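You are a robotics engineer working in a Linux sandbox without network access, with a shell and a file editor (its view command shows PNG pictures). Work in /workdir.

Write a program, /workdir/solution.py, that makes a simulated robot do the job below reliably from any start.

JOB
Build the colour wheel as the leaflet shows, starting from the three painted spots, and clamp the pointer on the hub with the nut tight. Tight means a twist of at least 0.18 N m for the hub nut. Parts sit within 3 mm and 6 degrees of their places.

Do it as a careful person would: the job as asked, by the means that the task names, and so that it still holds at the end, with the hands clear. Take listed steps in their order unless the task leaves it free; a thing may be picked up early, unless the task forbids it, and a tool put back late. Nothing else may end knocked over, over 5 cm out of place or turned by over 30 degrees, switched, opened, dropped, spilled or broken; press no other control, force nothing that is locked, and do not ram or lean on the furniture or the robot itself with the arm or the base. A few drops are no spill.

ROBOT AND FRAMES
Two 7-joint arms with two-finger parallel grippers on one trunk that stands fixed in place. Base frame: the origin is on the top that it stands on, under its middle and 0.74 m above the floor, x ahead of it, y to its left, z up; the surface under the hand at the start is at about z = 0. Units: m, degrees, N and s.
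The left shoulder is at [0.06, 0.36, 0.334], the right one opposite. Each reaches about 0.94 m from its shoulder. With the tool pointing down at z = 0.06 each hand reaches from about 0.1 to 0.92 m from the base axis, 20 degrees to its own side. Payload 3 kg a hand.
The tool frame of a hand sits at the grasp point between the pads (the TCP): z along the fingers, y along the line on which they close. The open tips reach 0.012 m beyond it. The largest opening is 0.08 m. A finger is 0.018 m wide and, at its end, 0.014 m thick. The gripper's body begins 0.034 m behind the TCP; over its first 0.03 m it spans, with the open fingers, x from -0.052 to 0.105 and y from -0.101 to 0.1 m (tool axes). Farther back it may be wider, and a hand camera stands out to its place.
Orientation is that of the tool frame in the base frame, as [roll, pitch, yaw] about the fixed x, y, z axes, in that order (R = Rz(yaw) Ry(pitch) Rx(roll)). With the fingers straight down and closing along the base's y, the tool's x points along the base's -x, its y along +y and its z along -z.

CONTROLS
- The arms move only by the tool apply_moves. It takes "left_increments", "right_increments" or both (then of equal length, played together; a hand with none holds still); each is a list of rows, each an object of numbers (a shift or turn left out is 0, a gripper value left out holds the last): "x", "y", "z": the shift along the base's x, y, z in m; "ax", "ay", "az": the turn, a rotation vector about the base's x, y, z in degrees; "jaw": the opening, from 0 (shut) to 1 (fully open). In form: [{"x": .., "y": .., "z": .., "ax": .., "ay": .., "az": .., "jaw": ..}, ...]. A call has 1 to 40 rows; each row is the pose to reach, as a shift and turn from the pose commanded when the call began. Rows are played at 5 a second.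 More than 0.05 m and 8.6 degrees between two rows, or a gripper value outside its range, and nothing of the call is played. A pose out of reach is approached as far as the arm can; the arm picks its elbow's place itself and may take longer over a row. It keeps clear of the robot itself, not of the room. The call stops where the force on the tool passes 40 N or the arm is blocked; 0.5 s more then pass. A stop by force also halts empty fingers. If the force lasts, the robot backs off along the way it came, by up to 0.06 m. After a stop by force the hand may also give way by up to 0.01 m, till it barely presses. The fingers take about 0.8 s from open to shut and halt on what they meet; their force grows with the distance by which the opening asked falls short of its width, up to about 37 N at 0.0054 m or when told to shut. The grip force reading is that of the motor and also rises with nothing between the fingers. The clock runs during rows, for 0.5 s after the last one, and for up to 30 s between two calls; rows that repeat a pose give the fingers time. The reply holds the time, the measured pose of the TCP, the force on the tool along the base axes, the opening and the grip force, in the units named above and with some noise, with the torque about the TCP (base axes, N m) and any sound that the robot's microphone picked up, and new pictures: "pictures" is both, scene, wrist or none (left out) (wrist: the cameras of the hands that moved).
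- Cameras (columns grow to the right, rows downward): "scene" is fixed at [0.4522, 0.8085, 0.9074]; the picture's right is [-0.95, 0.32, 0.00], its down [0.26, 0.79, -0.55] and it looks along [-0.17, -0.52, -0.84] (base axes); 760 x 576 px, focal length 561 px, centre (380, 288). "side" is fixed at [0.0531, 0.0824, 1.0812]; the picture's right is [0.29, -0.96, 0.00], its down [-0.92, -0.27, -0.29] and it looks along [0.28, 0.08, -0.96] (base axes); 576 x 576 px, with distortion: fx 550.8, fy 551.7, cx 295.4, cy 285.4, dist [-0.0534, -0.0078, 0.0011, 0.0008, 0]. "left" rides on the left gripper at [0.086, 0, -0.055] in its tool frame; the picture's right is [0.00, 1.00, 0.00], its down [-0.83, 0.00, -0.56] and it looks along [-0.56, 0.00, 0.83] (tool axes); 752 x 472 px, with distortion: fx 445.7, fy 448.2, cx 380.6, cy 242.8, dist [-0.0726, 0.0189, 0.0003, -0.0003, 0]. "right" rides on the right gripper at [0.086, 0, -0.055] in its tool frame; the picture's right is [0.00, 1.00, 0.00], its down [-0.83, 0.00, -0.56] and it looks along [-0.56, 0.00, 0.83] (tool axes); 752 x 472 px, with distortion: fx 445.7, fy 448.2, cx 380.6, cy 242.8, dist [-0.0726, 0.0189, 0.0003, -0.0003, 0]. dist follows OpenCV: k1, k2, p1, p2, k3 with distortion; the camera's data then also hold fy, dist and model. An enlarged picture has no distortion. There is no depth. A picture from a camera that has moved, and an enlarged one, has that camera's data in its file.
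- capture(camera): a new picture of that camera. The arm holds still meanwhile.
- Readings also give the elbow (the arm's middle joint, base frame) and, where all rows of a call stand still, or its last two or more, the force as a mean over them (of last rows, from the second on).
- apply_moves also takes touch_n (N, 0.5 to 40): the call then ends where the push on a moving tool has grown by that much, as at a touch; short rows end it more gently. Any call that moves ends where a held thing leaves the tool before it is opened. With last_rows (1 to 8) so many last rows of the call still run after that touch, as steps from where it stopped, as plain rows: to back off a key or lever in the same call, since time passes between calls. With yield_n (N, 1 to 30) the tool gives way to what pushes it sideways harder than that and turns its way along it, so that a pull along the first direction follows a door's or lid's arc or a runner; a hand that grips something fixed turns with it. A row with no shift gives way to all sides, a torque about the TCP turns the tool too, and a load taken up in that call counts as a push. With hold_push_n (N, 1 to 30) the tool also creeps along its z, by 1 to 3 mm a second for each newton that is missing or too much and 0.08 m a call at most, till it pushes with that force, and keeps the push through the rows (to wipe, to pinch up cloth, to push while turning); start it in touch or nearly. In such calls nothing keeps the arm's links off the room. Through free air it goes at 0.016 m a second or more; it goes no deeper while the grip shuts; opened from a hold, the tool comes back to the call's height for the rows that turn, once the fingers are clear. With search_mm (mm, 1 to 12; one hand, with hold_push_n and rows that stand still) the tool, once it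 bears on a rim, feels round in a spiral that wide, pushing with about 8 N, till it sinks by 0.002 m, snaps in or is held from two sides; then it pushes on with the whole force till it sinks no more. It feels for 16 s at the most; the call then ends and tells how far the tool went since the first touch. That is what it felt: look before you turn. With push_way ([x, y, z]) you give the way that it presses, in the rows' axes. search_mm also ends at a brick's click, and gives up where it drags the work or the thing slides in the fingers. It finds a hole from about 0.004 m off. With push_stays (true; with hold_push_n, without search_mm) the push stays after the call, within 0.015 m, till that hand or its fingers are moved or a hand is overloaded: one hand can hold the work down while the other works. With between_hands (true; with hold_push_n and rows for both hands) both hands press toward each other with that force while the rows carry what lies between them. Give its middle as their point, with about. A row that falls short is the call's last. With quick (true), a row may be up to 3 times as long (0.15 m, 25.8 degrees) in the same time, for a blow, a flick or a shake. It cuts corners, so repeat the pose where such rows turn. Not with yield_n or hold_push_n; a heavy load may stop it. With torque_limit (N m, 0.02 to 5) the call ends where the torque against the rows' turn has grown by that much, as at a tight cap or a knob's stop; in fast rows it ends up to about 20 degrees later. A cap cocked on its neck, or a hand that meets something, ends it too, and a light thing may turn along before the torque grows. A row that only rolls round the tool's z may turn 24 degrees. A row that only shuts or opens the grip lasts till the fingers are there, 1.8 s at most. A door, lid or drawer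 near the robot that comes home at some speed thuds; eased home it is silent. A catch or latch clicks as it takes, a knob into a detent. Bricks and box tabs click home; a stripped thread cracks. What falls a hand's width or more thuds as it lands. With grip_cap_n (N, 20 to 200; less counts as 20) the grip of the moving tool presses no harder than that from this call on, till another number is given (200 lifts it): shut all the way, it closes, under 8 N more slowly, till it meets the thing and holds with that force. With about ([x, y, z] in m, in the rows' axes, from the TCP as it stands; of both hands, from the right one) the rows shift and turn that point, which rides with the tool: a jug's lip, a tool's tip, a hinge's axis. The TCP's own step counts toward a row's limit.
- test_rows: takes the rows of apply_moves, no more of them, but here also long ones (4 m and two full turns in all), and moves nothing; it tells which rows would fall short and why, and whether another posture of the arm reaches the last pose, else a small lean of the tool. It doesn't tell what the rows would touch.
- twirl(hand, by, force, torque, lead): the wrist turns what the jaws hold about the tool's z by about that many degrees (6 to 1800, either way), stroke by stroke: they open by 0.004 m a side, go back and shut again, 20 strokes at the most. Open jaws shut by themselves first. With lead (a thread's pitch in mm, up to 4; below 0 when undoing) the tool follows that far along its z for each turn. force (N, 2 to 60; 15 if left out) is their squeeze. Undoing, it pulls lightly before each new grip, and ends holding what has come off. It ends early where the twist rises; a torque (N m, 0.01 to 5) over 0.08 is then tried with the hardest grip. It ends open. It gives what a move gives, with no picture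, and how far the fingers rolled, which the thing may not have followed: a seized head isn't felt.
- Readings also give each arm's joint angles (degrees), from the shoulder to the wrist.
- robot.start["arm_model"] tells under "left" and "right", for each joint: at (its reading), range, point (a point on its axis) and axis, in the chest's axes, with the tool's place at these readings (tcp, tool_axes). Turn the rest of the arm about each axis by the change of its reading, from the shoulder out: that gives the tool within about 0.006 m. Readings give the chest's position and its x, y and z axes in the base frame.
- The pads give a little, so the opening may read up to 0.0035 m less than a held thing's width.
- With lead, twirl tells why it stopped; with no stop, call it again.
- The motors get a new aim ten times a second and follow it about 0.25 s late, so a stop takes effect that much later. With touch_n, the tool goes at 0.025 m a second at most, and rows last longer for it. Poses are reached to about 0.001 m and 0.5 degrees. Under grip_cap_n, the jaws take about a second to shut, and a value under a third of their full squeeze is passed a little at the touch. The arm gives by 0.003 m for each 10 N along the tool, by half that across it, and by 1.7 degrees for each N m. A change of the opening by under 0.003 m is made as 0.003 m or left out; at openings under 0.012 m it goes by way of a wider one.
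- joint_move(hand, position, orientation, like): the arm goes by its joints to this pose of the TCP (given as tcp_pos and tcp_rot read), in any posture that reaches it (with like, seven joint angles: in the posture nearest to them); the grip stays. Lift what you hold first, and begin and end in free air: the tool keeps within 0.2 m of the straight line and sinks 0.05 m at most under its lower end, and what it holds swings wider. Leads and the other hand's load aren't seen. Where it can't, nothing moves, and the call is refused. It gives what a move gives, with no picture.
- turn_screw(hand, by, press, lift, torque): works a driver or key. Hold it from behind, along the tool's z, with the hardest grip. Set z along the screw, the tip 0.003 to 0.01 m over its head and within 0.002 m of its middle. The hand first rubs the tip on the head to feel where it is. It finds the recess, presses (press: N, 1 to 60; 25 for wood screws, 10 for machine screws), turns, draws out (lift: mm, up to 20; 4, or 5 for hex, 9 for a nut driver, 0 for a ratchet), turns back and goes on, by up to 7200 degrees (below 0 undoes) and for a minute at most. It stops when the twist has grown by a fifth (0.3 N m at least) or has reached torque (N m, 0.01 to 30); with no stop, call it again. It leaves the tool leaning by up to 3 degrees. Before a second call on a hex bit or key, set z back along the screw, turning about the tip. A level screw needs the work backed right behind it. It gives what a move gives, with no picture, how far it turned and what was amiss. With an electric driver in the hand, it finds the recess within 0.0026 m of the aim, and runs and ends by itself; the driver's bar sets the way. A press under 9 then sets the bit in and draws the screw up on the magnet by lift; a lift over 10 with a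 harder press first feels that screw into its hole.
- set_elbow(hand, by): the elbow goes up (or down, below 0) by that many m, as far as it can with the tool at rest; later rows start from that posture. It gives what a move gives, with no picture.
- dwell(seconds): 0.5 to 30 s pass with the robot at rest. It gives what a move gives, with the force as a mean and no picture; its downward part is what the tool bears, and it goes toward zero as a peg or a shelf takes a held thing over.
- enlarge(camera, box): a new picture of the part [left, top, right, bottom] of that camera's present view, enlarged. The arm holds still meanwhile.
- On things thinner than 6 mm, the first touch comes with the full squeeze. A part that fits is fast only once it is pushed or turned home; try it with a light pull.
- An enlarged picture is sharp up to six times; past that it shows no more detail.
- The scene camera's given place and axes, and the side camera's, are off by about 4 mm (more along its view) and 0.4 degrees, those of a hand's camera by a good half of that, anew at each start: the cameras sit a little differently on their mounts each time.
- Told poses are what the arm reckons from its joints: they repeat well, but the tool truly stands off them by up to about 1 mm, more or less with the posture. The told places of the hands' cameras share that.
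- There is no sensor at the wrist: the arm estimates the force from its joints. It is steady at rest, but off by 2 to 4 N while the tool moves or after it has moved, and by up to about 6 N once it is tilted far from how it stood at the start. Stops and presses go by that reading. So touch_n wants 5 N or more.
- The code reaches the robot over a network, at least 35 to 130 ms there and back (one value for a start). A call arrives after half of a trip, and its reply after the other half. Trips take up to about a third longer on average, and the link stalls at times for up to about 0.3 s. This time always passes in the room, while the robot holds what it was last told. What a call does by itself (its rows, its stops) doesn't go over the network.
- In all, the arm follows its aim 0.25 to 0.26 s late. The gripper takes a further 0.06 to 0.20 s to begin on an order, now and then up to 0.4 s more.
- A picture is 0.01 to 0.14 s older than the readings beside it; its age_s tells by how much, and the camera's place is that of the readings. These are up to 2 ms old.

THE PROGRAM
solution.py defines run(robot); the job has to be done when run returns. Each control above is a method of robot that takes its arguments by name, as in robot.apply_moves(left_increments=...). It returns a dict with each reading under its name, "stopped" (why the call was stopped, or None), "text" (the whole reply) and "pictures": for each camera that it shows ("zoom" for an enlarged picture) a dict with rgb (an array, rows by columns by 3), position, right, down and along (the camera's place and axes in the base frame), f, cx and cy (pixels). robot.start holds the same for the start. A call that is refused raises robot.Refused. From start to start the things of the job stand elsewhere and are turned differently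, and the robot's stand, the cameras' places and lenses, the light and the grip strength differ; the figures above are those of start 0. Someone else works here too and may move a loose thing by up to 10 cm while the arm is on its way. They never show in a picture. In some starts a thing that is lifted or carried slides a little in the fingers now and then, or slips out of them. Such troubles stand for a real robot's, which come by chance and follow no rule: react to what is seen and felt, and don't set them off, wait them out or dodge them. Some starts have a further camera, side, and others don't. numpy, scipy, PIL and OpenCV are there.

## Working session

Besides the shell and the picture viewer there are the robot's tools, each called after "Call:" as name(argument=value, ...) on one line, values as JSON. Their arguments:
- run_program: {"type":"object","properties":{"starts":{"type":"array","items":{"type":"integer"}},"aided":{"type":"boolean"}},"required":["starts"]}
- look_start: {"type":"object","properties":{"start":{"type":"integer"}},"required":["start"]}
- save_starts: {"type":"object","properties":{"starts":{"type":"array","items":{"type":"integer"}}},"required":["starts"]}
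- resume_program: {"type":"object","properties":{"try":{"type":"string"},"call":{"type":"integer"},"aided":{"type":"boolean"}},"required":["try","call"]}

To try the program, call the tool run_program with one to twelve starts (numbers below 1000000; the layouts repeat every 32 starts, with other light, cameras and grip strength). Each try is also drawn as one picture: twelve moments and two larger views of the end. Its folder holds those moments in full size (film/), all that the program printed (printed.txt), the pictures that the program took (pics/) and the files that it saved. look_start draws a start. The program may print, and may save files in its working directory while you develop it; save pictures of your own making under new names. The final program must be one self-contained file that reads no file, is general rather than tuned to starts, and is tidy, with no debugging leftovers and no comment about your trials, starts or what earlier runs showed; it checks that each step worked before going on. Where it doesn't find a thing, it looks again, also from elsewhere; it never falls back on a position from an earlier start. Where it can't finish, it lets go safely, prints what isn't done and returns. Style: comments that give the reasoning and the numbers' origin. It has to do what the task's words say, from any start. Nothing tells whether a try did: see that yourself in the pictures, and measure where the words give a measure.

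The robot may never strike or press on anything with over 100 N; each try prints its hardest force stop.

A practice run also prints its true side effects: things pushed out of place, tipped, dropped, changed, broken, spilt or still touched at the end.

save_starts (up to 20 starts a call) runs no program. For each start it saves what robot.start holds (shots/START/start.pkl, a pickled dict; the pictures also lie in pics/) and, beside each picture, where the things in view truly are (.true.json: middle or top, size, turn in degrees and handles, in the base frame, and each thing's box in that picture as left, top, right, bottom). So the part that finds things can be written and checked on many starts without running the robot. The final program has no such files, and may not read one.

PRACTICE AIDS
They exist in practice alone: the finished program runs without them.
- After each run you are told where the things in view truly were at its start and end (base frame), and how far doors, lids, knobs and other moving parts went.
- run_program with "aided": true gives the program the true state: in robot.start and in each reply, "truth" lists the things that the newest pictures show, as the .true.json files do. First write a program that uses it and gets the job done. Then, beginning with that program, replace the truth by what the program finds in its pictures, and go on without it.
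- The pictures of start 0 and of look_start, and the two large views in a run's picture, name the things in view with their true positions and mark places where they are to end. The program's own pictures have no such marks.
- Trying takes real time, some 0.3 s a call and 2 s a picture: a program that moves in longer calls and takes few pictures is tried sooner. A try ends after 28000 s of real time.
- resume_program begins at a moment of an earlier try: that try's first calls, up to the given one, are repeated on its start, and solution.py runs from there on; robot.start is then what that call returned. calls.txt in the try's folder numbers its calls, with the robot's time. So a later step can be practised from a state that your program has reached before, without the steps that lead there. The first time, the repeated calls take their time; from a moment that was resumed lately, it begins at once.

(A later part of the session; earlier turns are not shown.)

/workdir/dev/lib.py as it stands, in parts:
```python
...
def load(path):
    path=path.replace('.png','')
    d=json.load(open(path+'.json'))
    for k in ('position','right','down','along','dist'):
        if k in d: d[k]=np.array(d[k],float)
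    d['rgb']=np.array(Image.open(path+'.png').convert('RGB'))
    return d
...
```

View /workdir/dev/m_a.png

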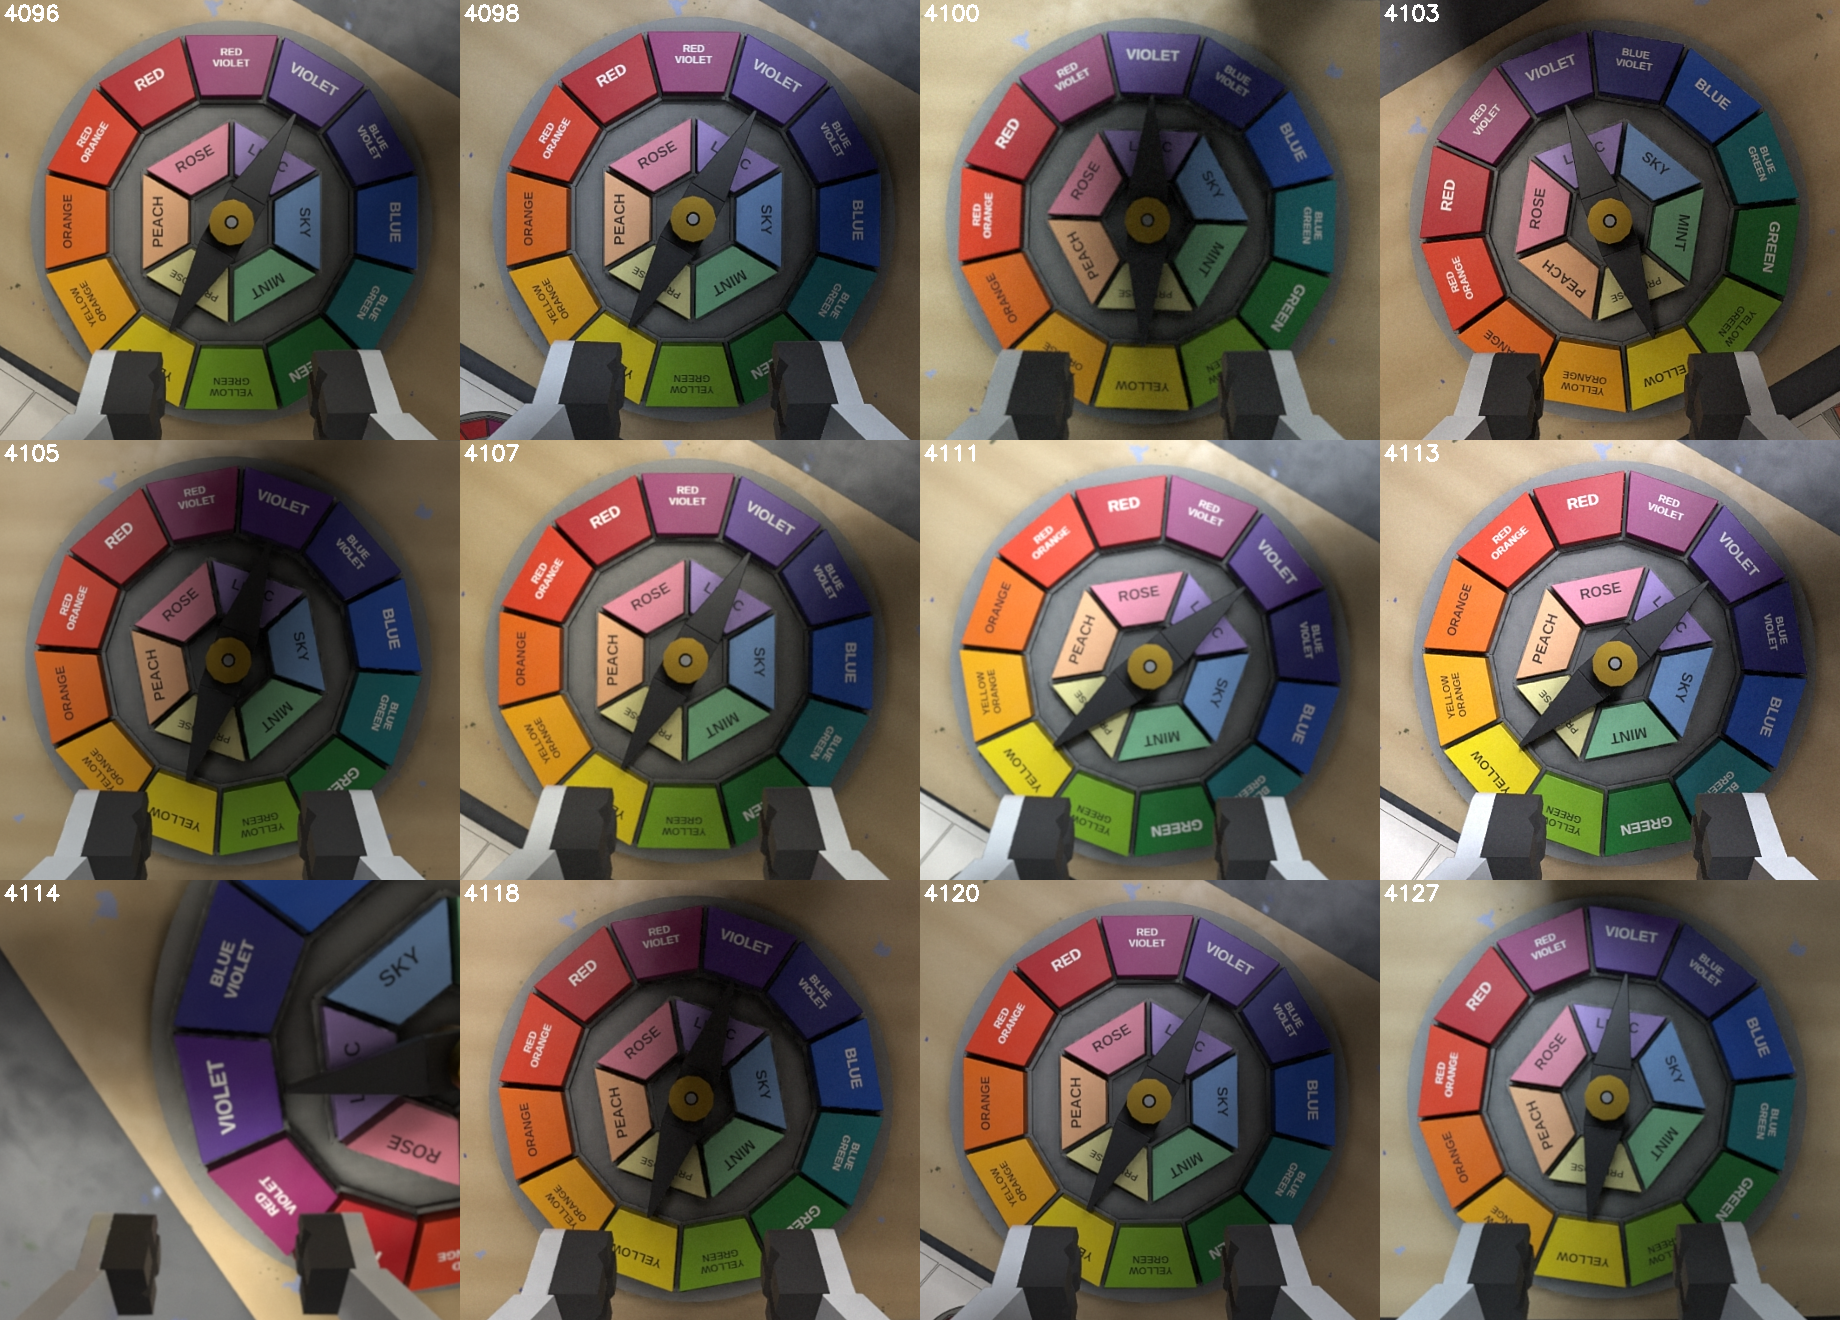

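View /workdir/dev/m_b.png

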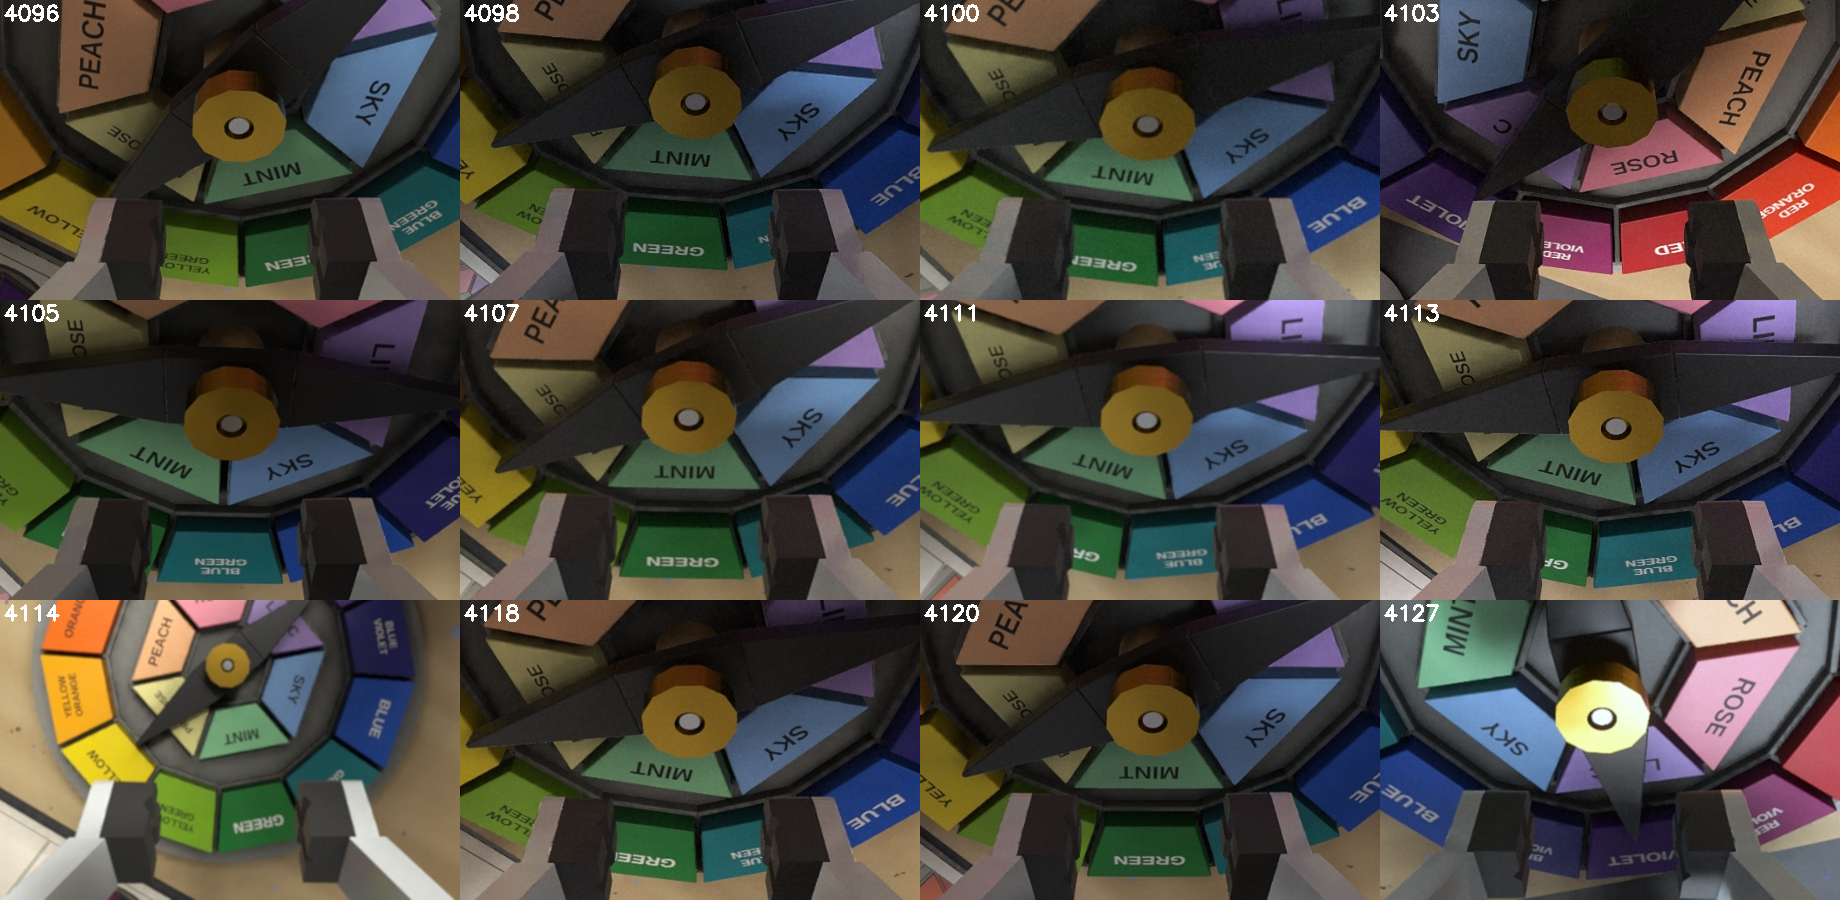

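Call:
run_program(starts=[5123,5128,5130,5132,5133,5140,5141,5145,5147,5148,5149,5150])

```text
start 5123: the program ran to its end; ended at 1064 s after 634 calls; force stops 0; side effects: none; picture: runs/060_start5123/film.png
truly, at the start (base frame, m): colour wheel disc middle [0.352, 0.191, 0.028], turned -90.0 degrees; primrose tint tile middle [0.521, -0.091, 0.01], turned 152.0 degrees; peach tint tile middle [0.391, -0.107, 0.011], turned -90.0 degrees; rose tint tile middle [0.394, 0.487, 0.011], turned -90.0 degrees; lilac tint tile middle [0.201, -0.077, 0.011], turned -19.0 degrees; sky tint tile middle [0.237, -0.004, 0.011], turned 135.0 degrees; mint tint tile middle [0.306, 0.405, 0.011], turned -31.0 degrees; yellow hue tile middle [0.182, 0.398, 0.01], turned 97.0 degrees; yellow orange hue tile middle [0.314, 0.488, 0.011], turned -90.0 degrees; orange hue tile middle [0.476, -0.005, 0.011], turned 83.0 degrees; red orange hue tile middle [0.314, 0.58, 0.011], turned -90.0 degrees; red hue tile middle [0.324, -0.101, 0.011], turned 130.0 degrees; red violet hue tile middle [0.393, 0.395, 0.011], turned -90.0 degrees; violet hue tile middle [0.337, -0.201, 0.011], turned 69.0 degrees; blue violet hue tile middle [0.206, 0.496, 0.011], turned 36.0 degrees; blue hue tile middle [0.186, -0.24, 0.011], turned -41.0 degrees
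truly, at the end (base frame, m): colour wheel disc middle [0.355, 0.191, 0.028], turned -91.0 degrees; primrose tint tile middle [0.399, 0.191, 0.02], turned -91.0 degrees; peach tint tile middle [0.376, 0.152, 0.02], turned -151.0 degrees; rose tint tile middle [0.332, 0.153, 0.02], turned 150.0 degrees; lilac tint tile middle [0.31, 0.192, 0.02], turned 89.0 degrees; sky tint tile middle [0.333, 0.231, 0.02], turned 29.0 degrees; mint tint tile middle [0.378, 0.23, 0.02], turned -31.0 degrees; yellow hue tile middle [0.461, 0.19, 0.02], turned -91.0 degrees; yellow orange hue tile middle [0.447, 0.137, 0.02], turned -121.0 degrees; orange hue tile middle [0.407, 0.098, 0.02], turned -150.0 degrees; red orange hue tile middle [0.354, 0.084, 0.02], turned 180.0 degrees; red hue tile middle [0.3, 0.1, 0.02], turned 149.0 degrees; red violet hue tile middle [0.261, 0.139, 0.02], turned 119.0 degrees; violet hue tile middle [0.247, 0.192, 0.02], turned 89.0 degrees; blue violet hue tile middle [0.263, 0.246, 0.02], turned 59.0 degrees; blue hue tile middle [0.302, 0.285, 0.02], turned 29.0 degrees
The wheel is built and the nut is tight.

start 5128: the program ran to its end; ended at 1180 s after 735 calls; force stops 0; side effects: none; picture: runs/060_start5128/film.png
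truly, at the start (base frame, m): colour wheel disc middle [0.272, 0.208, 0.028], turned 90.0 degrees; primrose tint tile middle [0.265, -0.189, 0.011], turned -90.0 degrees; peach tint tile middle [0.379, -0.086, 0.011], turned 124.0 degrees; rose tint tile middle [0.345, 0.497, 0.011], turned -90.0 degrees; lilac tint tile middle [0.146, -0.087, 0.011], turned -150.0 degrees; sky tint tile middle [0.256, -0.034, 0.011], turned -153.0 degrees; mint tint tile middle [0.265, 0.405, 0.011], turned -90.0 degrees; yellow hue tile middle [0.197, 0.4, 0.011], turned 81.0 degrees; yellow orange hue tile middle [0.225, 0.511, 0.011], turned 164.0 degrees; orange hue tile middle [0.423, 0.001, 0.011], turned 156.0 degrees; red orange hue tile middle [0.308, 0.599, 0.011], turned -170.0 degrees; red hue tile middle [0.345, -0.005, 0.011], turned -90.0 degrees; red violet hue tile middle [0.345, 0.405, 0.011], turned -90.0 degrees; violet hue tile middle [0.39, -0.18, 0.011], turned -165.0 degrees; blue violet hue tile middle [0.132, 0.497, 0.01], turned 134.0 degrees; blue hue tile middle [0.184, -0.224, 0.011], turned 101.0 degrees
truly, at the end (base frame, m): colour wheel disc middle [0.271, 0.203, 0.028], turned 91.0 degrees; primrose tint tile middle [0.227, 0.201, 0.02], turned 91.0 degrees; peach tint tile middle [0.249, 0.241, 0.02], turned 32.0 degrees; rose tint tile middle [0.292, 0.243, 0.02], turned -29.0 degrees; lilac tint tile middle [0.316, 0.205, 0.02], turned -89.0 degrees; sky tint tile middle [0.295, 0.165, 0.02], turned -148.0 degrees; mint tint tile middle [0.249, 0.164, 0.02], turned 151.0 degrees; yellow hue tile middle [0.165, 0.2, 0.02], turned 91.0 degrees; yellow orange hue tile middle [0.177, 0.254, 0.02], turned 61.0 degrees; orange hue tile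 middle [0.216, 0.295, 0.02], turned 32.0 degrees; red orange hue tile middle [0.269, 0.311, 0.02], turned 1.0 degrees; red hue tile middle [0.322, 0.298, 0.02], turned -29.0 degrees; red violet hue tile middle [0.363, 0.26, 0.02], turned -59.0 degrees; violet hue tile middle [0.378, 0.206, 0.02], turned -88.0 degrees; blue violet hue tile middle [0.366, 0.152, 0.02], turned -119.0 degrees; blue hue tile middle [0.327, 0.112, 0.02], turned -149.0 degrees
The wheel is built and the nut is tight.

start 5130: the program ran to its end; ended at 991 s after 620 calls; force stops 0; side effects: none; picture: runs/060_start5130/film.png
truly, at the start (base frame, m): colour wheel disc middle [0.355, 0.2, 0.028], turned -90.0 degrees; primrose tint tile middle [0.332, -0.236, 0.011], turned -103.0 degrees; peach tint tile middle [0.517, -0.141, 0.011], turned -78.0 degrees; rose tint tile middle [0.395, 0.497, 0.011], turned -90.0 degrees; lilac tint tile middle [0.224, -0.106, 0.011], turned 32.0 degrees; sky tint tile middle [0.475, -0.015, 0.011], turned 144.0 degrees; mint tint tile middle [0.315, 0.405, 0.011], turned -90.0 degrees; yellow hue tile middle [0.235, 0.405, 0.011], turned -90.0 degrees; yellow orange hue tile middle [0.315, 0.497, 0.011], turned -90.0 degrees; orange hue tile middle [0.365, -0.093, 0.011], turned 176.0 degrees; red orange hue tile middle [0.315, 0.589, 0.011], turned -90.0 degrees; red hue tile middle [0.328, -0.016, 0.011], turned -8.0 degrees; red violet hue tile middle [0.395, 0.405, 0.011], turned -90.0 degrees; violet hue tile middle [0.452, -0.221, 0.011], turned -157.0 degrees; blue violet hue tile middle [0.235, 0.497, 0.011], turned -90.0 degrees; blue hue tile middle [0.185, -0.249, 0.01], turned -165.0 degrees
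truly, at the end (base frame, m): colour wheel disc middle [0.355, 0.2, 0.028], turned -110.0 degrees; primrose tint tile middle [0.397, 0.186, 0.02], turned -110.0 degrees; peach tint tile middle [0.363, 0.157, 0.02], turned -170.0 degrees; rose tint tile middle [0.321, 0.172, 0.02], turned 130.0 degrees; lilac tint tile middle [0.313, 0.215, 0.02], turned 70.0 degrees; sky tint tile middle [0.348, 0.244, 0.02], turned 10.0 degrees; mint tint tile middle [0.389, 0.229, 0.02], turned -50.0 degrees; yellow hue tile middle [0.456, 0.163, 0.02], turned -110.0 degrees; yellow orange hue tile middle [0.424, 0.118, 0.02], turned -140.0 degrees; orange hue tile middle [0.374, 0.095, 0.02], turned -170.0 degrees; red orange hue tile middle [0.319, 0.1, 0.02], turned 160.0 degrees; red hue tile middle [0.274, 0.132, 0.02], turned 130.0 degrees; red violet hue tile middle [0.25, 0.181, 0.02], turned 100.0 degrees; violet hue tile middle [0.255, 0.237, 0.02], turned 70.0 degrees; blue violet hue tile middle [0.286, 0.282, 0.02], turned 40.0 degrees; blue hue tile middle [0.336, 0.306, 0.02], turned 10.0 degrees
The wheel is built and the nut is tight.

start 5132: the program ran to its end; ended at 940 s after 586 calls; force stops 0; side effects: none; picture: runs/060_start5132/film.png
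truly, at the start (base frame, m): colour wheel disc middle [0.355, 0.2, 0.028], turned -90.0 degrees; primrose tint tile middle [0.306, -0.227, 0.011], turned -43.0 degrees; peach tint tile middle [0.379, -0.096, 0.011], turned 125.0 degrees; rose tint tile middle [0.395, 0.497, 0.011], turned -90.0 degrees; lilac tint tile middle [0.245, -0.097, 0.011], turned 147.0 degrees; sky tint tile middle [0.496, -0.163, 0.011], turned 123.0 degrees; mint tint tile middle [0.315, 0.405, 0.011], turned -90.0 degrees; yellow hue tile middle [0.235, 0.405, 0.011], turned -90.0 degrees; yellow orange hue tile middle [0.332, 0.498, 0.011], turned -122.0 degrees; orange hue tile middle [0.315, -0.097, 0.011], turned -90.0 degrees; red orange hue tile middle [0.315, 0.589, 0.011], turned -90.0 degrees; red hue tile middle [0.453, -0.078, 0.011], turned 74.0 degrees; red violet hue tile middle [0.395, 0.405, 0.011], turned -90.0 degrees; violet hue tile middle [0.406, -0.2, 0.011], turned -89.0 degrees; blue violet hue tile middle [0.235, 0.497, 0.011], turned -90.0 degrees; blue hue tile middle [0.199, -0.195, 0.011], turned -158.0 degrees
truly, at the end (base frame, m): colour wheel disc middle [0.354, 0.2, 0.028], turned -90.0 degrees; primrose tint tile middle [0.398, 0.2, 0.02], turned -90.0 degrees; peach tint tile middle [0.375, 0.161, 0.02], turned -150.0 degrees; rose tint tile middle [0.331, 0.162, 0.02], turned 150.0 degrees; lilac tint tile middle [0.309, 0.201, 0.02], turned 90.0 degrees; sky tint tile middle [0.332, 0.239, 0.02], turned 30.0 degrees; mint tint tile middle [0.376, 0.238, 0.02], turned -30.0 degrees; yellow hue tile middle [0.461, 0.2, 0.02], turned -90.0 degrees; yellow orange hue tile middle [0.446, 0.147, 0.02], turned -120.0 degrees; orange hue tile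 middle [0.407, 0.107, 0.02], turned -150.0 degrees; red orange hue tile middle [0.353, 0.093, 0.02], turned 180.0 degrees; red hue tile middle [0.299, 0.108, 0.02], turned 150.0 degrees; red violet hue tile middle [0.261, 0.147, 0.02], turned 120.0 degrees; violet hue tile middle [0.247, 0.201, 0.02], turned 90.0 degrees; blue violet hue tile middle [0.261, 0.254, 0.02], turned 60.0 degrees; blue hue tile middle [0.301, 0.294, 0.02], turned 30.0 degrees
The wheel is built and the nut is tight.

start 5133: the program ran to its end; ended at 1137 s after 669 calls; force stops 0; side effects: none; picture: runs/060_start5133/film.png
truly, at the start (base frame, m): colour wheel disc middle [0.355, 0.2, 0.028], turned -90.0 degrees; primrose tint tile middle [0.207, -0.237, 0.011], turned 33.0 degrees; peach tint tile middle [0.418, -0.162, 0.011], turned -152.0 degrees; rose tint tile middle [0.395, 0.497, 0.011], turned -90.0 degrees; lilac tint tile middle [0.178, -0.106, 0.009], turned -95.0 degrees; sky tint tile middle [0.315, -0.005, 0.011], turned -90.0 degrees; mint tint tile middle [0.184, 0.596, 0.009], turned 89.0 degrees; yellow hue tile middle [0.235, 0.405, 0.011], turned -90.0 degrees; yellow orange hue tile middle [0.5, 0.609, 0.011], turned 168.0 degrees; orange hue tile middle [0.306, -0.12, 0.011], turned 4.0 degrees; red orange hue tile middle [0.315, 0.589, 0.011], turned -90.0 degrees; red hue tile middle [0.395, -0.005, 0.011], turned -90.0 degrees; red violet hue tile middle [0.395, 0.405, 0.011], turned -90.0 degrees; violet hue tile middle [0.501, -0.133, 0.011], turned 175.0 degrees; blue violet hue tile middle [0.235, 0.497, 0.011], turned -90.0 degrees; blue hue tile middle [0.377, -0.248, 0.009], turned 1.0 degrees
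truly, at the end (base frame, m): colour wheel disc middle [0.355, 0.201, 0.028], turned -90.0 degrees; primrose tint tile middle [0.399, 0.202, 0.02], turned -90.0 degrees; peach tint tile middle [0.377, 0.163, 0.02], turned -150.0 degrees; rose tint tile middle [0.332, 0.162, 0.02], turned 150.0 degrees; lilac tint tile middle [0.31, 0.202, 0.02], turned 90.0 degrees; sky tint tile middle [0.332, 0.24, 0.02], turned 30.0 degrees; mint tint tile middle [0.377, 0.24, 0.02], turned -30.0 degrees; yellow hue tile middle [0.462, 0.201, 0.02], turned -90.0 degrees; yellow orange hue tile middle [0.447, 0.148, 0.02], turned -120.0 degrees; orange hue tile middle [0.409, 0.109, 0.02], turned -150.0 degrees; red orange hue tile middle [0.355, 0.094, 0.02], turned -180.0 degrees; red hue tile middle [0.301, 0.108, 0.02], turned 150.0 degrees; red violet hue tile middle [0.262, 0.148, 0.02], turned 120.0 degrees; violet hue tile middle [0.248, 0.202, 0.02], turned 90.0 degrees; blue violet hue tile middle [0.262, 0.255, 0.02], turned 60.0 degrees; blue hue tile middle [0.302, 0.294, 0.02], turned 30.0 degrees
The wheel is built and the nut is tight.

start 5140: the program ran to its end; ended at 1327 s after 791 calls; force stops 1, the hardest at 40 N; side effects: none; picture: runs/060_start5140/film.png
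truly, at the start (base frame, m): colour wheel disc middle [0.305, 0.3, 0.028], turned -90.0 degrees; primrose tint tile middle [0.265, -0.089, 0.011], turned -90.0 degrees; peach tint tile middle [0.362, 0.072, 0.011], turned 154.0 degrees; rose tint tile middle [0.363, 0.573, 0.011], turned 19.0 degrees; lilac tint tile middle [0.142, 0.024, 0.011], turned -122.0 degrees; sky tint tile middle [0.367, -0.137, 0.011], turned 64.0 degrees; mint tint tile middle [0.281, 0.502, 0.011], turned -152.0 degrees; yellow hue tile middle [0.167, 0.499, 0.011], turned -62.0 degrees; yellow orange hue tile middle [0.265, 0.597, 0.011], turned -90.0 degrees; orange hue tile middle [0.248, 0.03, 0.011], turned -41.0 degrees; red orange hue tile middle [0.265, 0.689, 0.011], turned -90.0 degrees; red hue tile middle [0.464, -0.053, 0.011], turned -51.0 degrees; red violet hue tile middle [0.178, 0.695, 0.011], turned 13.0 degrees; violet hue tile middle [0.351, -0.022, 0.011], turned -114.0 degrees; blue violet hue tile middle [0.338, 0.681, 0.011], turned 75.0 degrees; blue hue tile middle [0.169, -0.109, 0.011], turned -117.0 degrees
truly, at the end (base frame, m): colour wheel disc middle [0.302, 0.301, 0.028], turned -109.0 degrees; primrose tint tile middle [0.344, 0.286, 0.02], turned -109.0 degrees; peach tint tile middle [0.311, 0.257, 0.02], turned -169.0 degrees; rose tint tile middle [0.269, 0.272, 0.02], turned 131.0 degrees; lilac tint tile middle [0.26, 0.315, 0.02], turned 71.0 degrees; sky tint tile middle [0.293, 0.344, 0.02], turned 11.0 degrees; mint tint tile middle [0.335, 0.33, 0.02], turned -49.0 degrees; yellow hue tile middle [0.403, 0.266, 0.02], turned -109.0 degrees; yellow orange hue tile middle [0.372, 0.22, 0.02], turned -139.0 degrees; orange hue tile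 middle [0.323, 0.196, 0.02], turned -169.0 degrees; red orange hue tile middle [0.268, 0.199, 0.02], turned 161.0 degrees; red hue tile middle [0.222, 0.23, 0.02], turned 131.0 degrees; red violet hue tile middle [0.197, 0.28, 0.02], turned 101.0 degrees; violet hue tile middle [0.201, 0.335, 0.02], turned 71.0 degrees; blue violet hue tile middle [0.232, 0.381, 0.02], turned 41.0 degrees; blue hue tile middle [0.281, 0.406, 0.02], turned 12.0 degrees
The wheel is built and the nut is tight.

start 5141: the program ran to its end; ended at 1053 s after 644 calls; force stops 0; side effects: none; picture: runs/060_start5141/film.png
truly, at the start (base frame, m): colour wheel disc middle [0.341, 0.25, 0.028], turned -91.0 degrees; primrose tint tile middle [0.342, -0.176, 0.011], turned 113.0 degrees; peach tint tile middle [0.417, -0.016, 0.011], turned 87.0 degrees; rose tint tile middle [0.476, 0.669, 0.011], turned -18.0 degrees; lilac tint tile middle [0.217, -0.045, 0.011], turned -91.0 degrees; sky tint tile middle [0.298, 0.046, 0.011], turned -91.0 degrees; mint tint tile middle [0.394, 0.548, 0.011], turned -73.0 degrees; yellow hue tile middle [0.203, 0.464, 0.011], turned -139.0 degrees; yellow orange hue tile middle [0.305, 0.548, 0.011], turned -91.0 degrees; orange hue tile middle [0.297, -0.046, 0.011], turned -91.0 degrees; red orange hue tile middle [0.306, 0.64, 0.011], turned -91.0 degrees; red hue tile middle [0.389, 0.056, 0.011], turned -6.0 degrees; red violet hue tile middle [0.384, 0.455, 0.011], turned -91.0 degrees; violet hue tile middle [0.468, -0.117, 0.011], turned -35.0 degrees; blue violet hue tile middle [0.225, 0.549, 0.011], turned -91.0 degrees; blue hue tile middle [0.213, -0.198, 0.01], turned -44.0 degrees
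truly, at the end (base frame, m): colour wheel disc middle [0.337, 0.25, 0.028], turned -110.0 degrees; primrose tint tile middle [0.379, 0.236, 0.02], turned -110.0 degrees; peach tint tile middle [0.345, 0.207, 0.02], turned -171.0 degrees; rose tint tile middle [0.303, 0.222, 0.02], turned 130.0 degrees; lilac tint tile middle [0.296, 0.266, 0.02], turned 71.0 degrees; sky tint tile middle [0.33, 0.294, 0.02], turned 10.0 degrees; mint tint tile middle [0.371, 0.279, 0.02], turned -50.0 degrees; yellow hue tile middle [0.438, 0.214, 0.02], turned -110.0 degrees; yellow orange hue tile middle [0.406, 0.168, 0.02], turned -140.0 degrees; orange hue tile middle [0.356, 0.145, 0.02], turned -170.0 degrees; red orange hue tile middle [0.301, 0.15, 0.02], turned 160.0 degrees; red hue tile middle [0.256, 0.182, 0.02], turned 130.0 degrees; red violet hue tile middle [0.232, 0.232, 0.02], turned 100.0 degrees; violet hue tile middle [0.237, 0.287, 0.02], turned 70.0 degrees; blue violet hue tile middle [0.268, 0.332, 0.02], turned 40.0 degrees; blue hue tile middle [0.319, 0.356, 0.02], turned 10.0 degrees
The wheel is built and the nut is tight.

start 5145: the program ran to its end; ended at 1058 s after 647 calls; force stops 1, the hardest at 40 N; side effects: none; picture: runs/060_start5145/film.png
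truly, at the start (base frame, m): colour wheel disc middle [0.355, 0.2, 0.028], turned -90.0 degrees; primrose tint tile middle [0.213, -0.096, 0.011], turned -18.0 degrees; peach tint tile middle [0.298, -0.126, 0.011], turned 3.0 degrees; rose tint tile middle [0.395, 0.497, 0.011], turned -90.0 degrees; lilac tint tile middle [0.42, 0.009, 0.011], turned 78.0 degrees; sky tint tile middle [0.315, -0.005, 0.011], turned -90.0 degrees; mint tint tile middle [0.315, 0.405, 0.011], turned -90.0 degrees; yellow hue tile middle [0.182, 0.379, 0.01], turned 180.0 degrees; yellow orange hue tile middle [0.315, 0.497, 0.011], turned -90.0 degrees; orange hue tile middle [0.497, -0.153, 0.011], turned -83.0 degrees; red orange hue tile middle [0.184, 0.457, 0.01], turned -165.0 degrees; red hue tile middle [0.41, -0.088, 0.011], turned -92.0 degrees; red violet hue tile middle [0.395, 0.405, 0.011], turned -90.0 degrees; violet hue tile middle [0.453, -0.234, 0.011], turned 95.0 degrees; blue violet hue tile middle [0.388, 0.59, 0.011], turned 13.0 degrees; blue hue tile middle [0.182, -0.206, 0.01], turned 64.0 degrees
truly, at the end (base frame, m): colour wheel disc middle [0.353, 0.201, 0.028], turned -109.0 degrees; primrose tint tile middle [0.395, 0.187, 0.02], turned -109.0 degrees; peach tint tile middle [0.361, 0.158, 0.02], turned -169.0 degrees; rose tint tile middle [0.319, 0.172, 0.02], turned 130.0 degrees; lilac tint tile middle [0.311, 0.216, 0.02], turned 71.0 degrees; sky tint tile middle [0.344, 0.245, 0.02], turned 11.0 degrees; mint tint tile middle [0.387, 0.23, 0.02], turned -49.0 degrees; yellow hue tile middle [0.454, 0.166, 0.02], turned -109.0 degrees; yellow orange hue tile middle [0.423, 0.121, 0.02], turned -139.0 degrees; orange hue tile middle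 [0.373, 0.096, 0.02], turned -169.0 degrees; red orange hue tile middle [0.318, 0.1, 0.02], turned 161.0 degrees; red hue tile middle [0.272, 0.132, 0.02], turned 131.0 degrees; red violet hue tile middle [0.248, 0.181, 0.02], turned 101.0 degrees; violet hue tile middle [0.252, 0.237, 0.02], turned 71.0 degrees; blue violet hue tile middle [0.282, 0.282, 0.02], turned 41.0 degrees; blue hue tile middle [0.332, 0.307, 0.02], turned 11.0 degrees
The wheel is built and the nut is tight.

start 5147: the program ran to its end; ended at 995 s after 599 calls; force stops 1, the hardest at 40 N; side effects: none; picture: runs/060_start5147/film.png
truly, at the start (base frame, m): colour wheel disc middle [0.34, 0.183, 0.028], turned -91.0 degrees; primrose tint tile middle [0.301, -0.233, 0.011], turned -97.0 degrees; peach tint tile middle [0.337, -0.049, 0.011], turned 173.0 degrees; rose tint tile middle [0.402, 0.492, 0.011], turned 66.0 degrees; lilac tint tile middle [0.213, -0.133, 0.011], turned 10.0 degrees; sky tint tile middle [0.374, -0.198, 0.011], turned -138.0 degrees; mint tint tile middle [0.305, 0.378, 0.011], turned -43.0 degrees; yellow hue tile middle [0.207, 0.366, 0.011], turned -175.0 degrees; yellow orange hue tile middle [0.304, 0.481, 0.011], turned -91.0 degrees; orange hue tile middle [0.504, -0.129, 0.01], turned 100.0 degrees; red orange hue tile middle [0.341, 0.606, 0.011], turned 77.0 degrees; red hue tile middle [0.419, -0.005, 0.011], turned 171.0 degrees; red violet hue tile middle [0.383, 0.388, 0.011], turned -91.0 degrees; violet hue tile middle [0.471, -0.234, 0.011], turned 58.0 degrees; blue violet hue tile middle [0.214, 0.481, 0.011], turned -101.0 degrees; blue hue tile middle [0.197, -0.209, 0.011], turned -23.0 degrees
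truly, at the end (base frame, m): colour wheel disc middle [0.338, 0.184, 0.028], turned -91.0 degrees; primrose tint tile middle [0.382, 0.183, 0.02], turned -90.0 degrees; peach tint tile middle [0.359, 0.145, 0.02], turned -151.0 degrees; rose tint tile middle [0.315, 0.146, 0.02], turned 149.0 degrees; lilac tint tile middle [0.293, 0.184, 0.02], turned 89.0 degrees; sky tint tile middle [0.316, 0.223, 0.02], turned 30.0 degrees; mint tint tile middle [0.36, 0.222, 0.02], turned -31.0 degrees; yellow hue tile middle [0.444, 0.183, 0.02], turned -91.0 degrees; yellow orange hue tile middle [0.429, 0.13, 0.02], turned -121.0 degrees; orange hue tile middle [0.39, 0.091, 0.02], turned -151.0 degrees; red orange hue tile middle [0.337, 0.077, 0.02], turned 180.0 degrees; red hue tile middle [0.283, 0.091, 0.02], turned 149.0 degrees; red violet hue tile middle [0.244, 0.131, 0.02], turned 119.0 degrees; violet hue tile middle [0.231, 0.185, 0.02], turned 89.0 degrees; blue violet hue tile middle [0.245, 0.239, 0.02], turned 60.0 degrees; blue hue tile middle [0.284, 0.277, 0.02], turned 29.0 degrees
The wheel is built and the nut is tight.

start 5148: the program ran to its end; ended at 1009 s after 656 calls; force stops 0; side effects: none; picture: runs/060_start5148/film.png
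truly, at the start (base frame, m): colour wheel disc middle [0.336, 0.186, 0.028], turned -88.0 degrees; primrose tint tile middle [0.359, -0.235, 0.011], turned 155.0 degrees; peach tint tile middle [0.513, -0.122, 0.01], turned -19.0 degrees; rose tint tile middle [0.364, 0.485, 0.011], turned -88.0 degrees; lilac tint tile middle [0.226, -0.137, 0.011], turned 4.0 degrees; sky tint tile middle [0.242, -0.055, 0.011], turned -92.0 degrees; mint tint tile middle [0.288, 0.39, 0.011], turned -88.0 degrees; yellow hue tile middle [0.222, 0.38, 0.011], turned 146.0 degrees; yellow orange hue tile middle [0.297, 0.512, 0.011], turned -145.0 degrees; orange hue tile middle [0.307, -0.112, 0.011], turned -88.0 degrees; red orange hue tile middle [0.286, 0.594, 0.011], turned 28.0 degrees; red hue tile middle [0.383, -0.059, 0.011], turned 31.0 degrees; red violet hue tile middle [0.368, 0.393, 0.011], turned -88.0 degrees; violet hue tile middle [0.462, -0.207, 0.011], turned -155.0 degrees; blue violet hue tile middle [0.204, 0.479, 0.011], turned -88.0 degrees; blue hue tile middle [0.199, -0.247, 0.011], turned 128.0 degrees
truly, at the end (base frame, m): colour wheel disc middle [0.335, 0.188, 0.028], turned -88.0 degrees; primrose tint tile middle [0.38, 0.189, 0.02], turned -88.0 degrees; peach tint tile middle [0.359, 0.151, 0.02], turned -148.0 degrees; rose tint tile middle [0.314, 0.149, 0.02], turned 152.0 degrees; lilac tint tile middle [0.291, 0.187, 0.02], turned 91.0 degrees; sky tint tile middle [0.312, 0.226, 0.02], turned 32.0 degrees; mint tint tile middle [0.357, 0.228, 0.02], turned -29.0 degrees; yellow hue tile middle [0.442, 0.191, 0.02], turned -88.0 degrees; yellow orange hue tile middle [0.43, 0.138, 0.02], turned -118.0 degrees; orange hue tile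 middle [0.392, 0.097, 0.02], turned -148.0 degrees; red orange hue tile middle [0.339, 0.081, 0.02], turned -178.0 degrees; red hue tile middle [0.285, 0.094, 0.02], turned 152.0 degrees; red violet hue tile middle [0.244, 0.132, 0.02], turned 122.0 degrees; violet hue tile middle [0.228, 0.185, 0.02], turned 92.0 degrees; blue violet hue tile middle [0.241, 0.239, 0.02], turned 62.0 degrees; blue hue tile middle [0.279, 0.279, 0.02], turned 32.0 degrees
The wheel is built and the nut is tight.

start 5149: the program ran to its end; ended at 1146 s after 678 calls; force stops 0; side effects: none; picture: runs/060_start5149/film.png
truly, at the start (base frame, m): colour wheel disc middle [0.355, 0.2, 0.028], turned -90.0 degrees; primrose tint tile middle [0.294, -0.231, 0.011], turned -106.0 degrees; peach tint tile middle [0.432, -0.11, 0.011], turned -85.0 degrees; rose tint tile middle [0.395, 0.615, 0.011], turned 121.0 degrees; lilac tint tile middle [0.327, -0.084, 0.011], turned -93.0 degrees; sky tint tile middle [0.371, -0.218, 0.011], turned 53.0 degrees; mint tint tile middle [0.238, 0.407, 0.011], turned -165.0 degrees; yellow hue tile middle [0.18, 0.481, 0.01], turned -144.0 degrees; yellow orange hue tile middle [0.271, 0.484, 0.011], turned -8.0 degrees; orange hue tile middle [0.525, -0.174, 0.01], turned -148.0 degrees; red orange hue tile middle [0.315, 0.589, 0.011], turned -90.0 degrees; red hue tile middle [0.411, 0.001, 0.011], turned 23.0 degrees; red violet hue tile middle [0.395, 0.405, 0.011], turned -90.0 degrees; violet hue tile middle [0.256, -0.083, 0.011], turned -154.0 degrees; blue violet hue tile middle [0.374, 0.502, 0.011], turned -94.0 degrees; blue hue tile middle [0.209, -0.223, 0.011], turned 22.0 degrees
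truly, at the end (base frame, m): colour wheel disc middle [0.354, 0.202, 0.028], turned -110.0 degrees; primrose tint tile middle [0.396, 0.186, 0.02], turned -110.0 degrees; peach tint tile middle [0.362, 0.158, 0.02], turned -170.0 degrees; rose tint tile middle [0.32, 0.173, 0.02], turned 130.0 degrees; lilac tint tile middle [0.313, 0.216, 0.02], turned 70.0 degrees; sky tint tile middle [0.347, 0.246, 0.02], turned 10.0 degrees; mint tint tile middle [0.388, 0.231, 0.02], turned -50.0 degrees; yellow hue tile middle [0.455, 0.165, 0.02], turned -110.0 degrees; yellow orange hue tile middle [0.424, 0.12, 0.02], turned -140.0 degrees; orange hue tile middle [0.373, 0.096, 0.02], turned -170.0 degrees; red orange hue tile middle [0.318, 0.101, 0.02], turned 160.0 degrees; red hue tile middle [0.272, 0.133, 0.02], turned 130.0 degrees; red violet hue tile middle [0.249, 0.183, 0.02], turned 100.0 degrees; violet hue tile middle [0.254, 0.238, 0.02], turned 70.0 degrees; blue violet hue tile middle [0.285, 0.283, 0.02], turned 40.0 degrees; blue hue tile middle [0.336, 0.307, 0.02], turned 10.0 degrees
The wheel is built and the nut is tight.

start 5150: the program ran to its end; ended at 1047 s after 667 calls; force stops 0; side effects: none; picture: runs/060_start5150/film.png
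truly, at the start (base frame, m): colour wheel disc middle [0.349, 0.201, 0.028], turned -90.0 degrees; primrose tint tile middle [0.299, -0.224, 0.011], turned -155.0 degrees; peach tint tile middle [0.378, -0.14, 0.011], turned -160.0 degrees; rose tint tile middle [0.39, 0.498, 0.011], turned -90.0 degrees; lilac tint tile middle [0.194, -0.1, 0.011], turned -88.0 degrees; sky tint tile middle [0.309, -0.004, 0.011], turned -90.0 degrees; mint tint tile middle [0.31, 0.406, 0.011], turned -90.0 degrees; yellow hue tile middle [0.23, 0.406, 0.011], turned -90.0 degrees; yellow orange hue tile middle [0.319, 0.49, 0.011], turned 49.0 degrees; orange hue tile middle [0.247, -0.103, 0.011], turned 95.0 degrees; red orange hue tile middle [0.311, 0.59, 0.011], turned -90.0 degrees; red hue tile middle [0.503, -0.134, 0.011], turned 43.0 degrees; red violet hue tile middle [0.39, 0.406, 0.011], turned -90.0 degrees; violet hue tile middle [0.399, 0.003, 0.011], turned -66.0 degrees; blue violet hue tile middle [0.224, 0.532, 0.011], turned 151.0 degrees; blue hue tile middle [0.228, -0.188, 0.011], turned -90.0 degrees
truly, at the end (base frame, m): colour wheel disc middle [0.349, 0.202, 0.028], turned -90.0 degrees; primrose tint tile middle [0.394, 0.201, 0.02], turned -90.0 degrees; peach tint tile middle [0.371, 0.163, 0.02], turned -150.0 degrees; rose tint tile middle [0.327, 0.163, 0.02], turned 150.0 degrees; lilac tint tile middle [0.305, 0.202, 0.02], turned 90.0 degrees; sky tint tile middle [0.327, 0.24, 0.02], turned 30.0 degrees; mint tint tile middle [0.371, 0.241, 0.02], turned -30.0 degrees; yellow hue tile middle [0.456, 0.201, 0.02], turned -90.0 degrees; yellow orange hue tile middle [0.441, 0.148, 0.02], turned -120.0 degrees; orange hue tile middle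 [0.402, 0.109, 0.02], turned -150.0 degrees; red orange hue tile middle [0.348, 0.095, 0.02], turned 180.0 degrees; red hue tile middle [0.295, 0.109, 0.02], turned 150.0 degrees; red violet hue tile middle [0.256, 0.148, 0.02], turned 120.0 degrees; violet hue tile middle [0.242, 0.202, 0.02], turned 90.0 degrees; blue violet hue tile middle [0.257, 0.256, 0.02], turned 60.0 degrees; blue hue tile middle [0.295, 0.295, 0.02], turned 30.0 degrees
The wheel is built and the nut is tight.
```

```bash
cd /workdir && cmp solution.py dev/final_059.py && cmp solution.py runs/060_start5150/solution.py && cmp solution.py runs/059_start4096/solution.py && echo same && grep -n -E "open\(|pickle|truth|note\(|TODO|start[0-9]" solution.py | head; cat > dev/m3.py <<'E'
import sys,glob,cv2,json,numpy as np
top=[]
for run in sorted(glob.glob('runs/060_start*')):
    fs=[f for f in sorted(glob.glob(run+'/pics/*.png')) if 'left' in f or 'right' in f]
    f=next(f for f in fs[::-1] if json.load(open(f[:-4]+'.json'))['position'][2]>0.27)
    im=cv2.imread(f)[20:460,150:610].copy(); cv2.putText(im,run[-4:],(3,20),0,.7,(255,255,255),2); top.append(im)
cv2.imwrite('dev/m_a.png',cv2.resize(np.vstack([np.hstack(top[i:i+4]) for i in range(0,12,4)]),None,fx=.8,fy=.8,interpolation=cv2.INTER_AREA))
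# a look at the disc from 0.33 m is taken only after a setback
rows=[]
for run in sorted(glob.glob('runs/059_start*')+glob.glob('runs/060_start*')):
    fs=[f for f in sorted(glob.glob(run+'/pics/*.png')) if ('left' in f or 'right' in f) and '/000_' not in f]
    hits=[]
    for i,f in enumerate(fs):
        d=json.load(open(f[:-4]+'.json')); r=(d['position'][2]-0.0174)/-d['along'][2]
        if abs(r-0.33)<0.008 and i>15: hits.append(f.split('/')[-1][:3]); rows.append((run[-4:],fs[i-1],f))
    print(run[-4:],hits)
print(len(rows),len({r[0] for r in rows})); json.dump(rows,open('dev/setbacks.json','w'))
E
python3 dev/m3.py
```

```text
same
4096 ['397']
4098 ['084']
4100 ['063']
4103 ['158']
4105 ['129', '503', '547']
4107 []
4111 ['297']
4113 ['061']
4114 ['192']
4118 ['193']
4120 ['431']
4127 []
5123 []
5128 []
5130 []
5132 []
5133 ['338']
5140 ['424', '578']
5141 ['089', '265']
5145 []
5147 []
5148 []
5149 ['107', '328', '334', '511']
5150 ['148', '248']
23 15
```

View /workdir/dev/m_a.png

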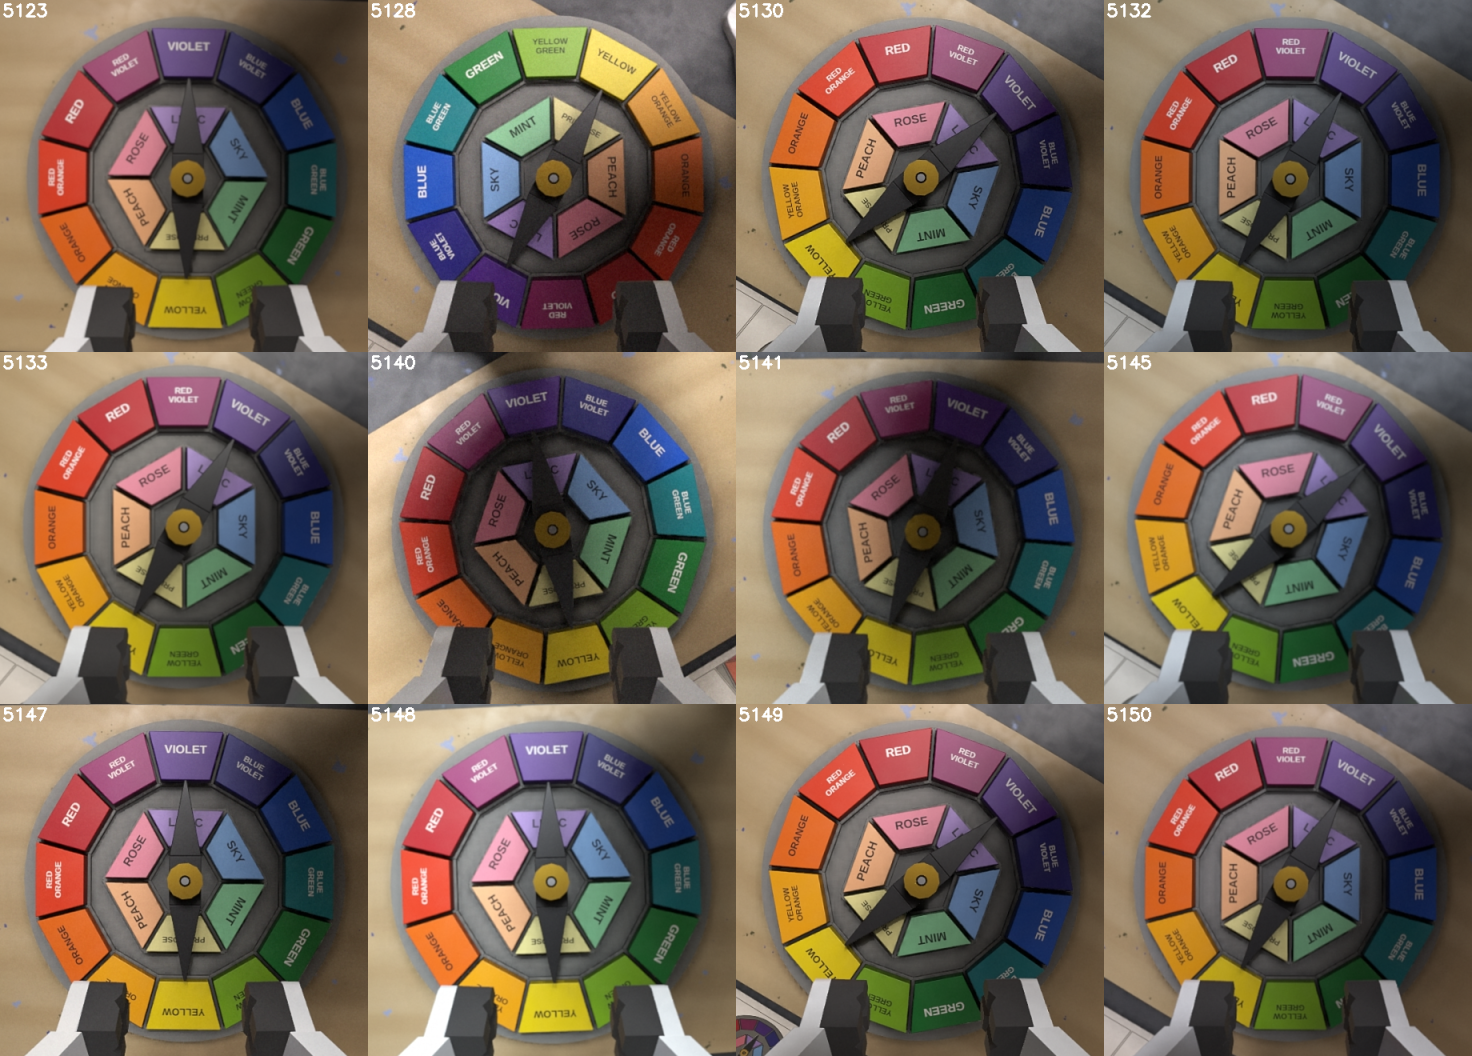

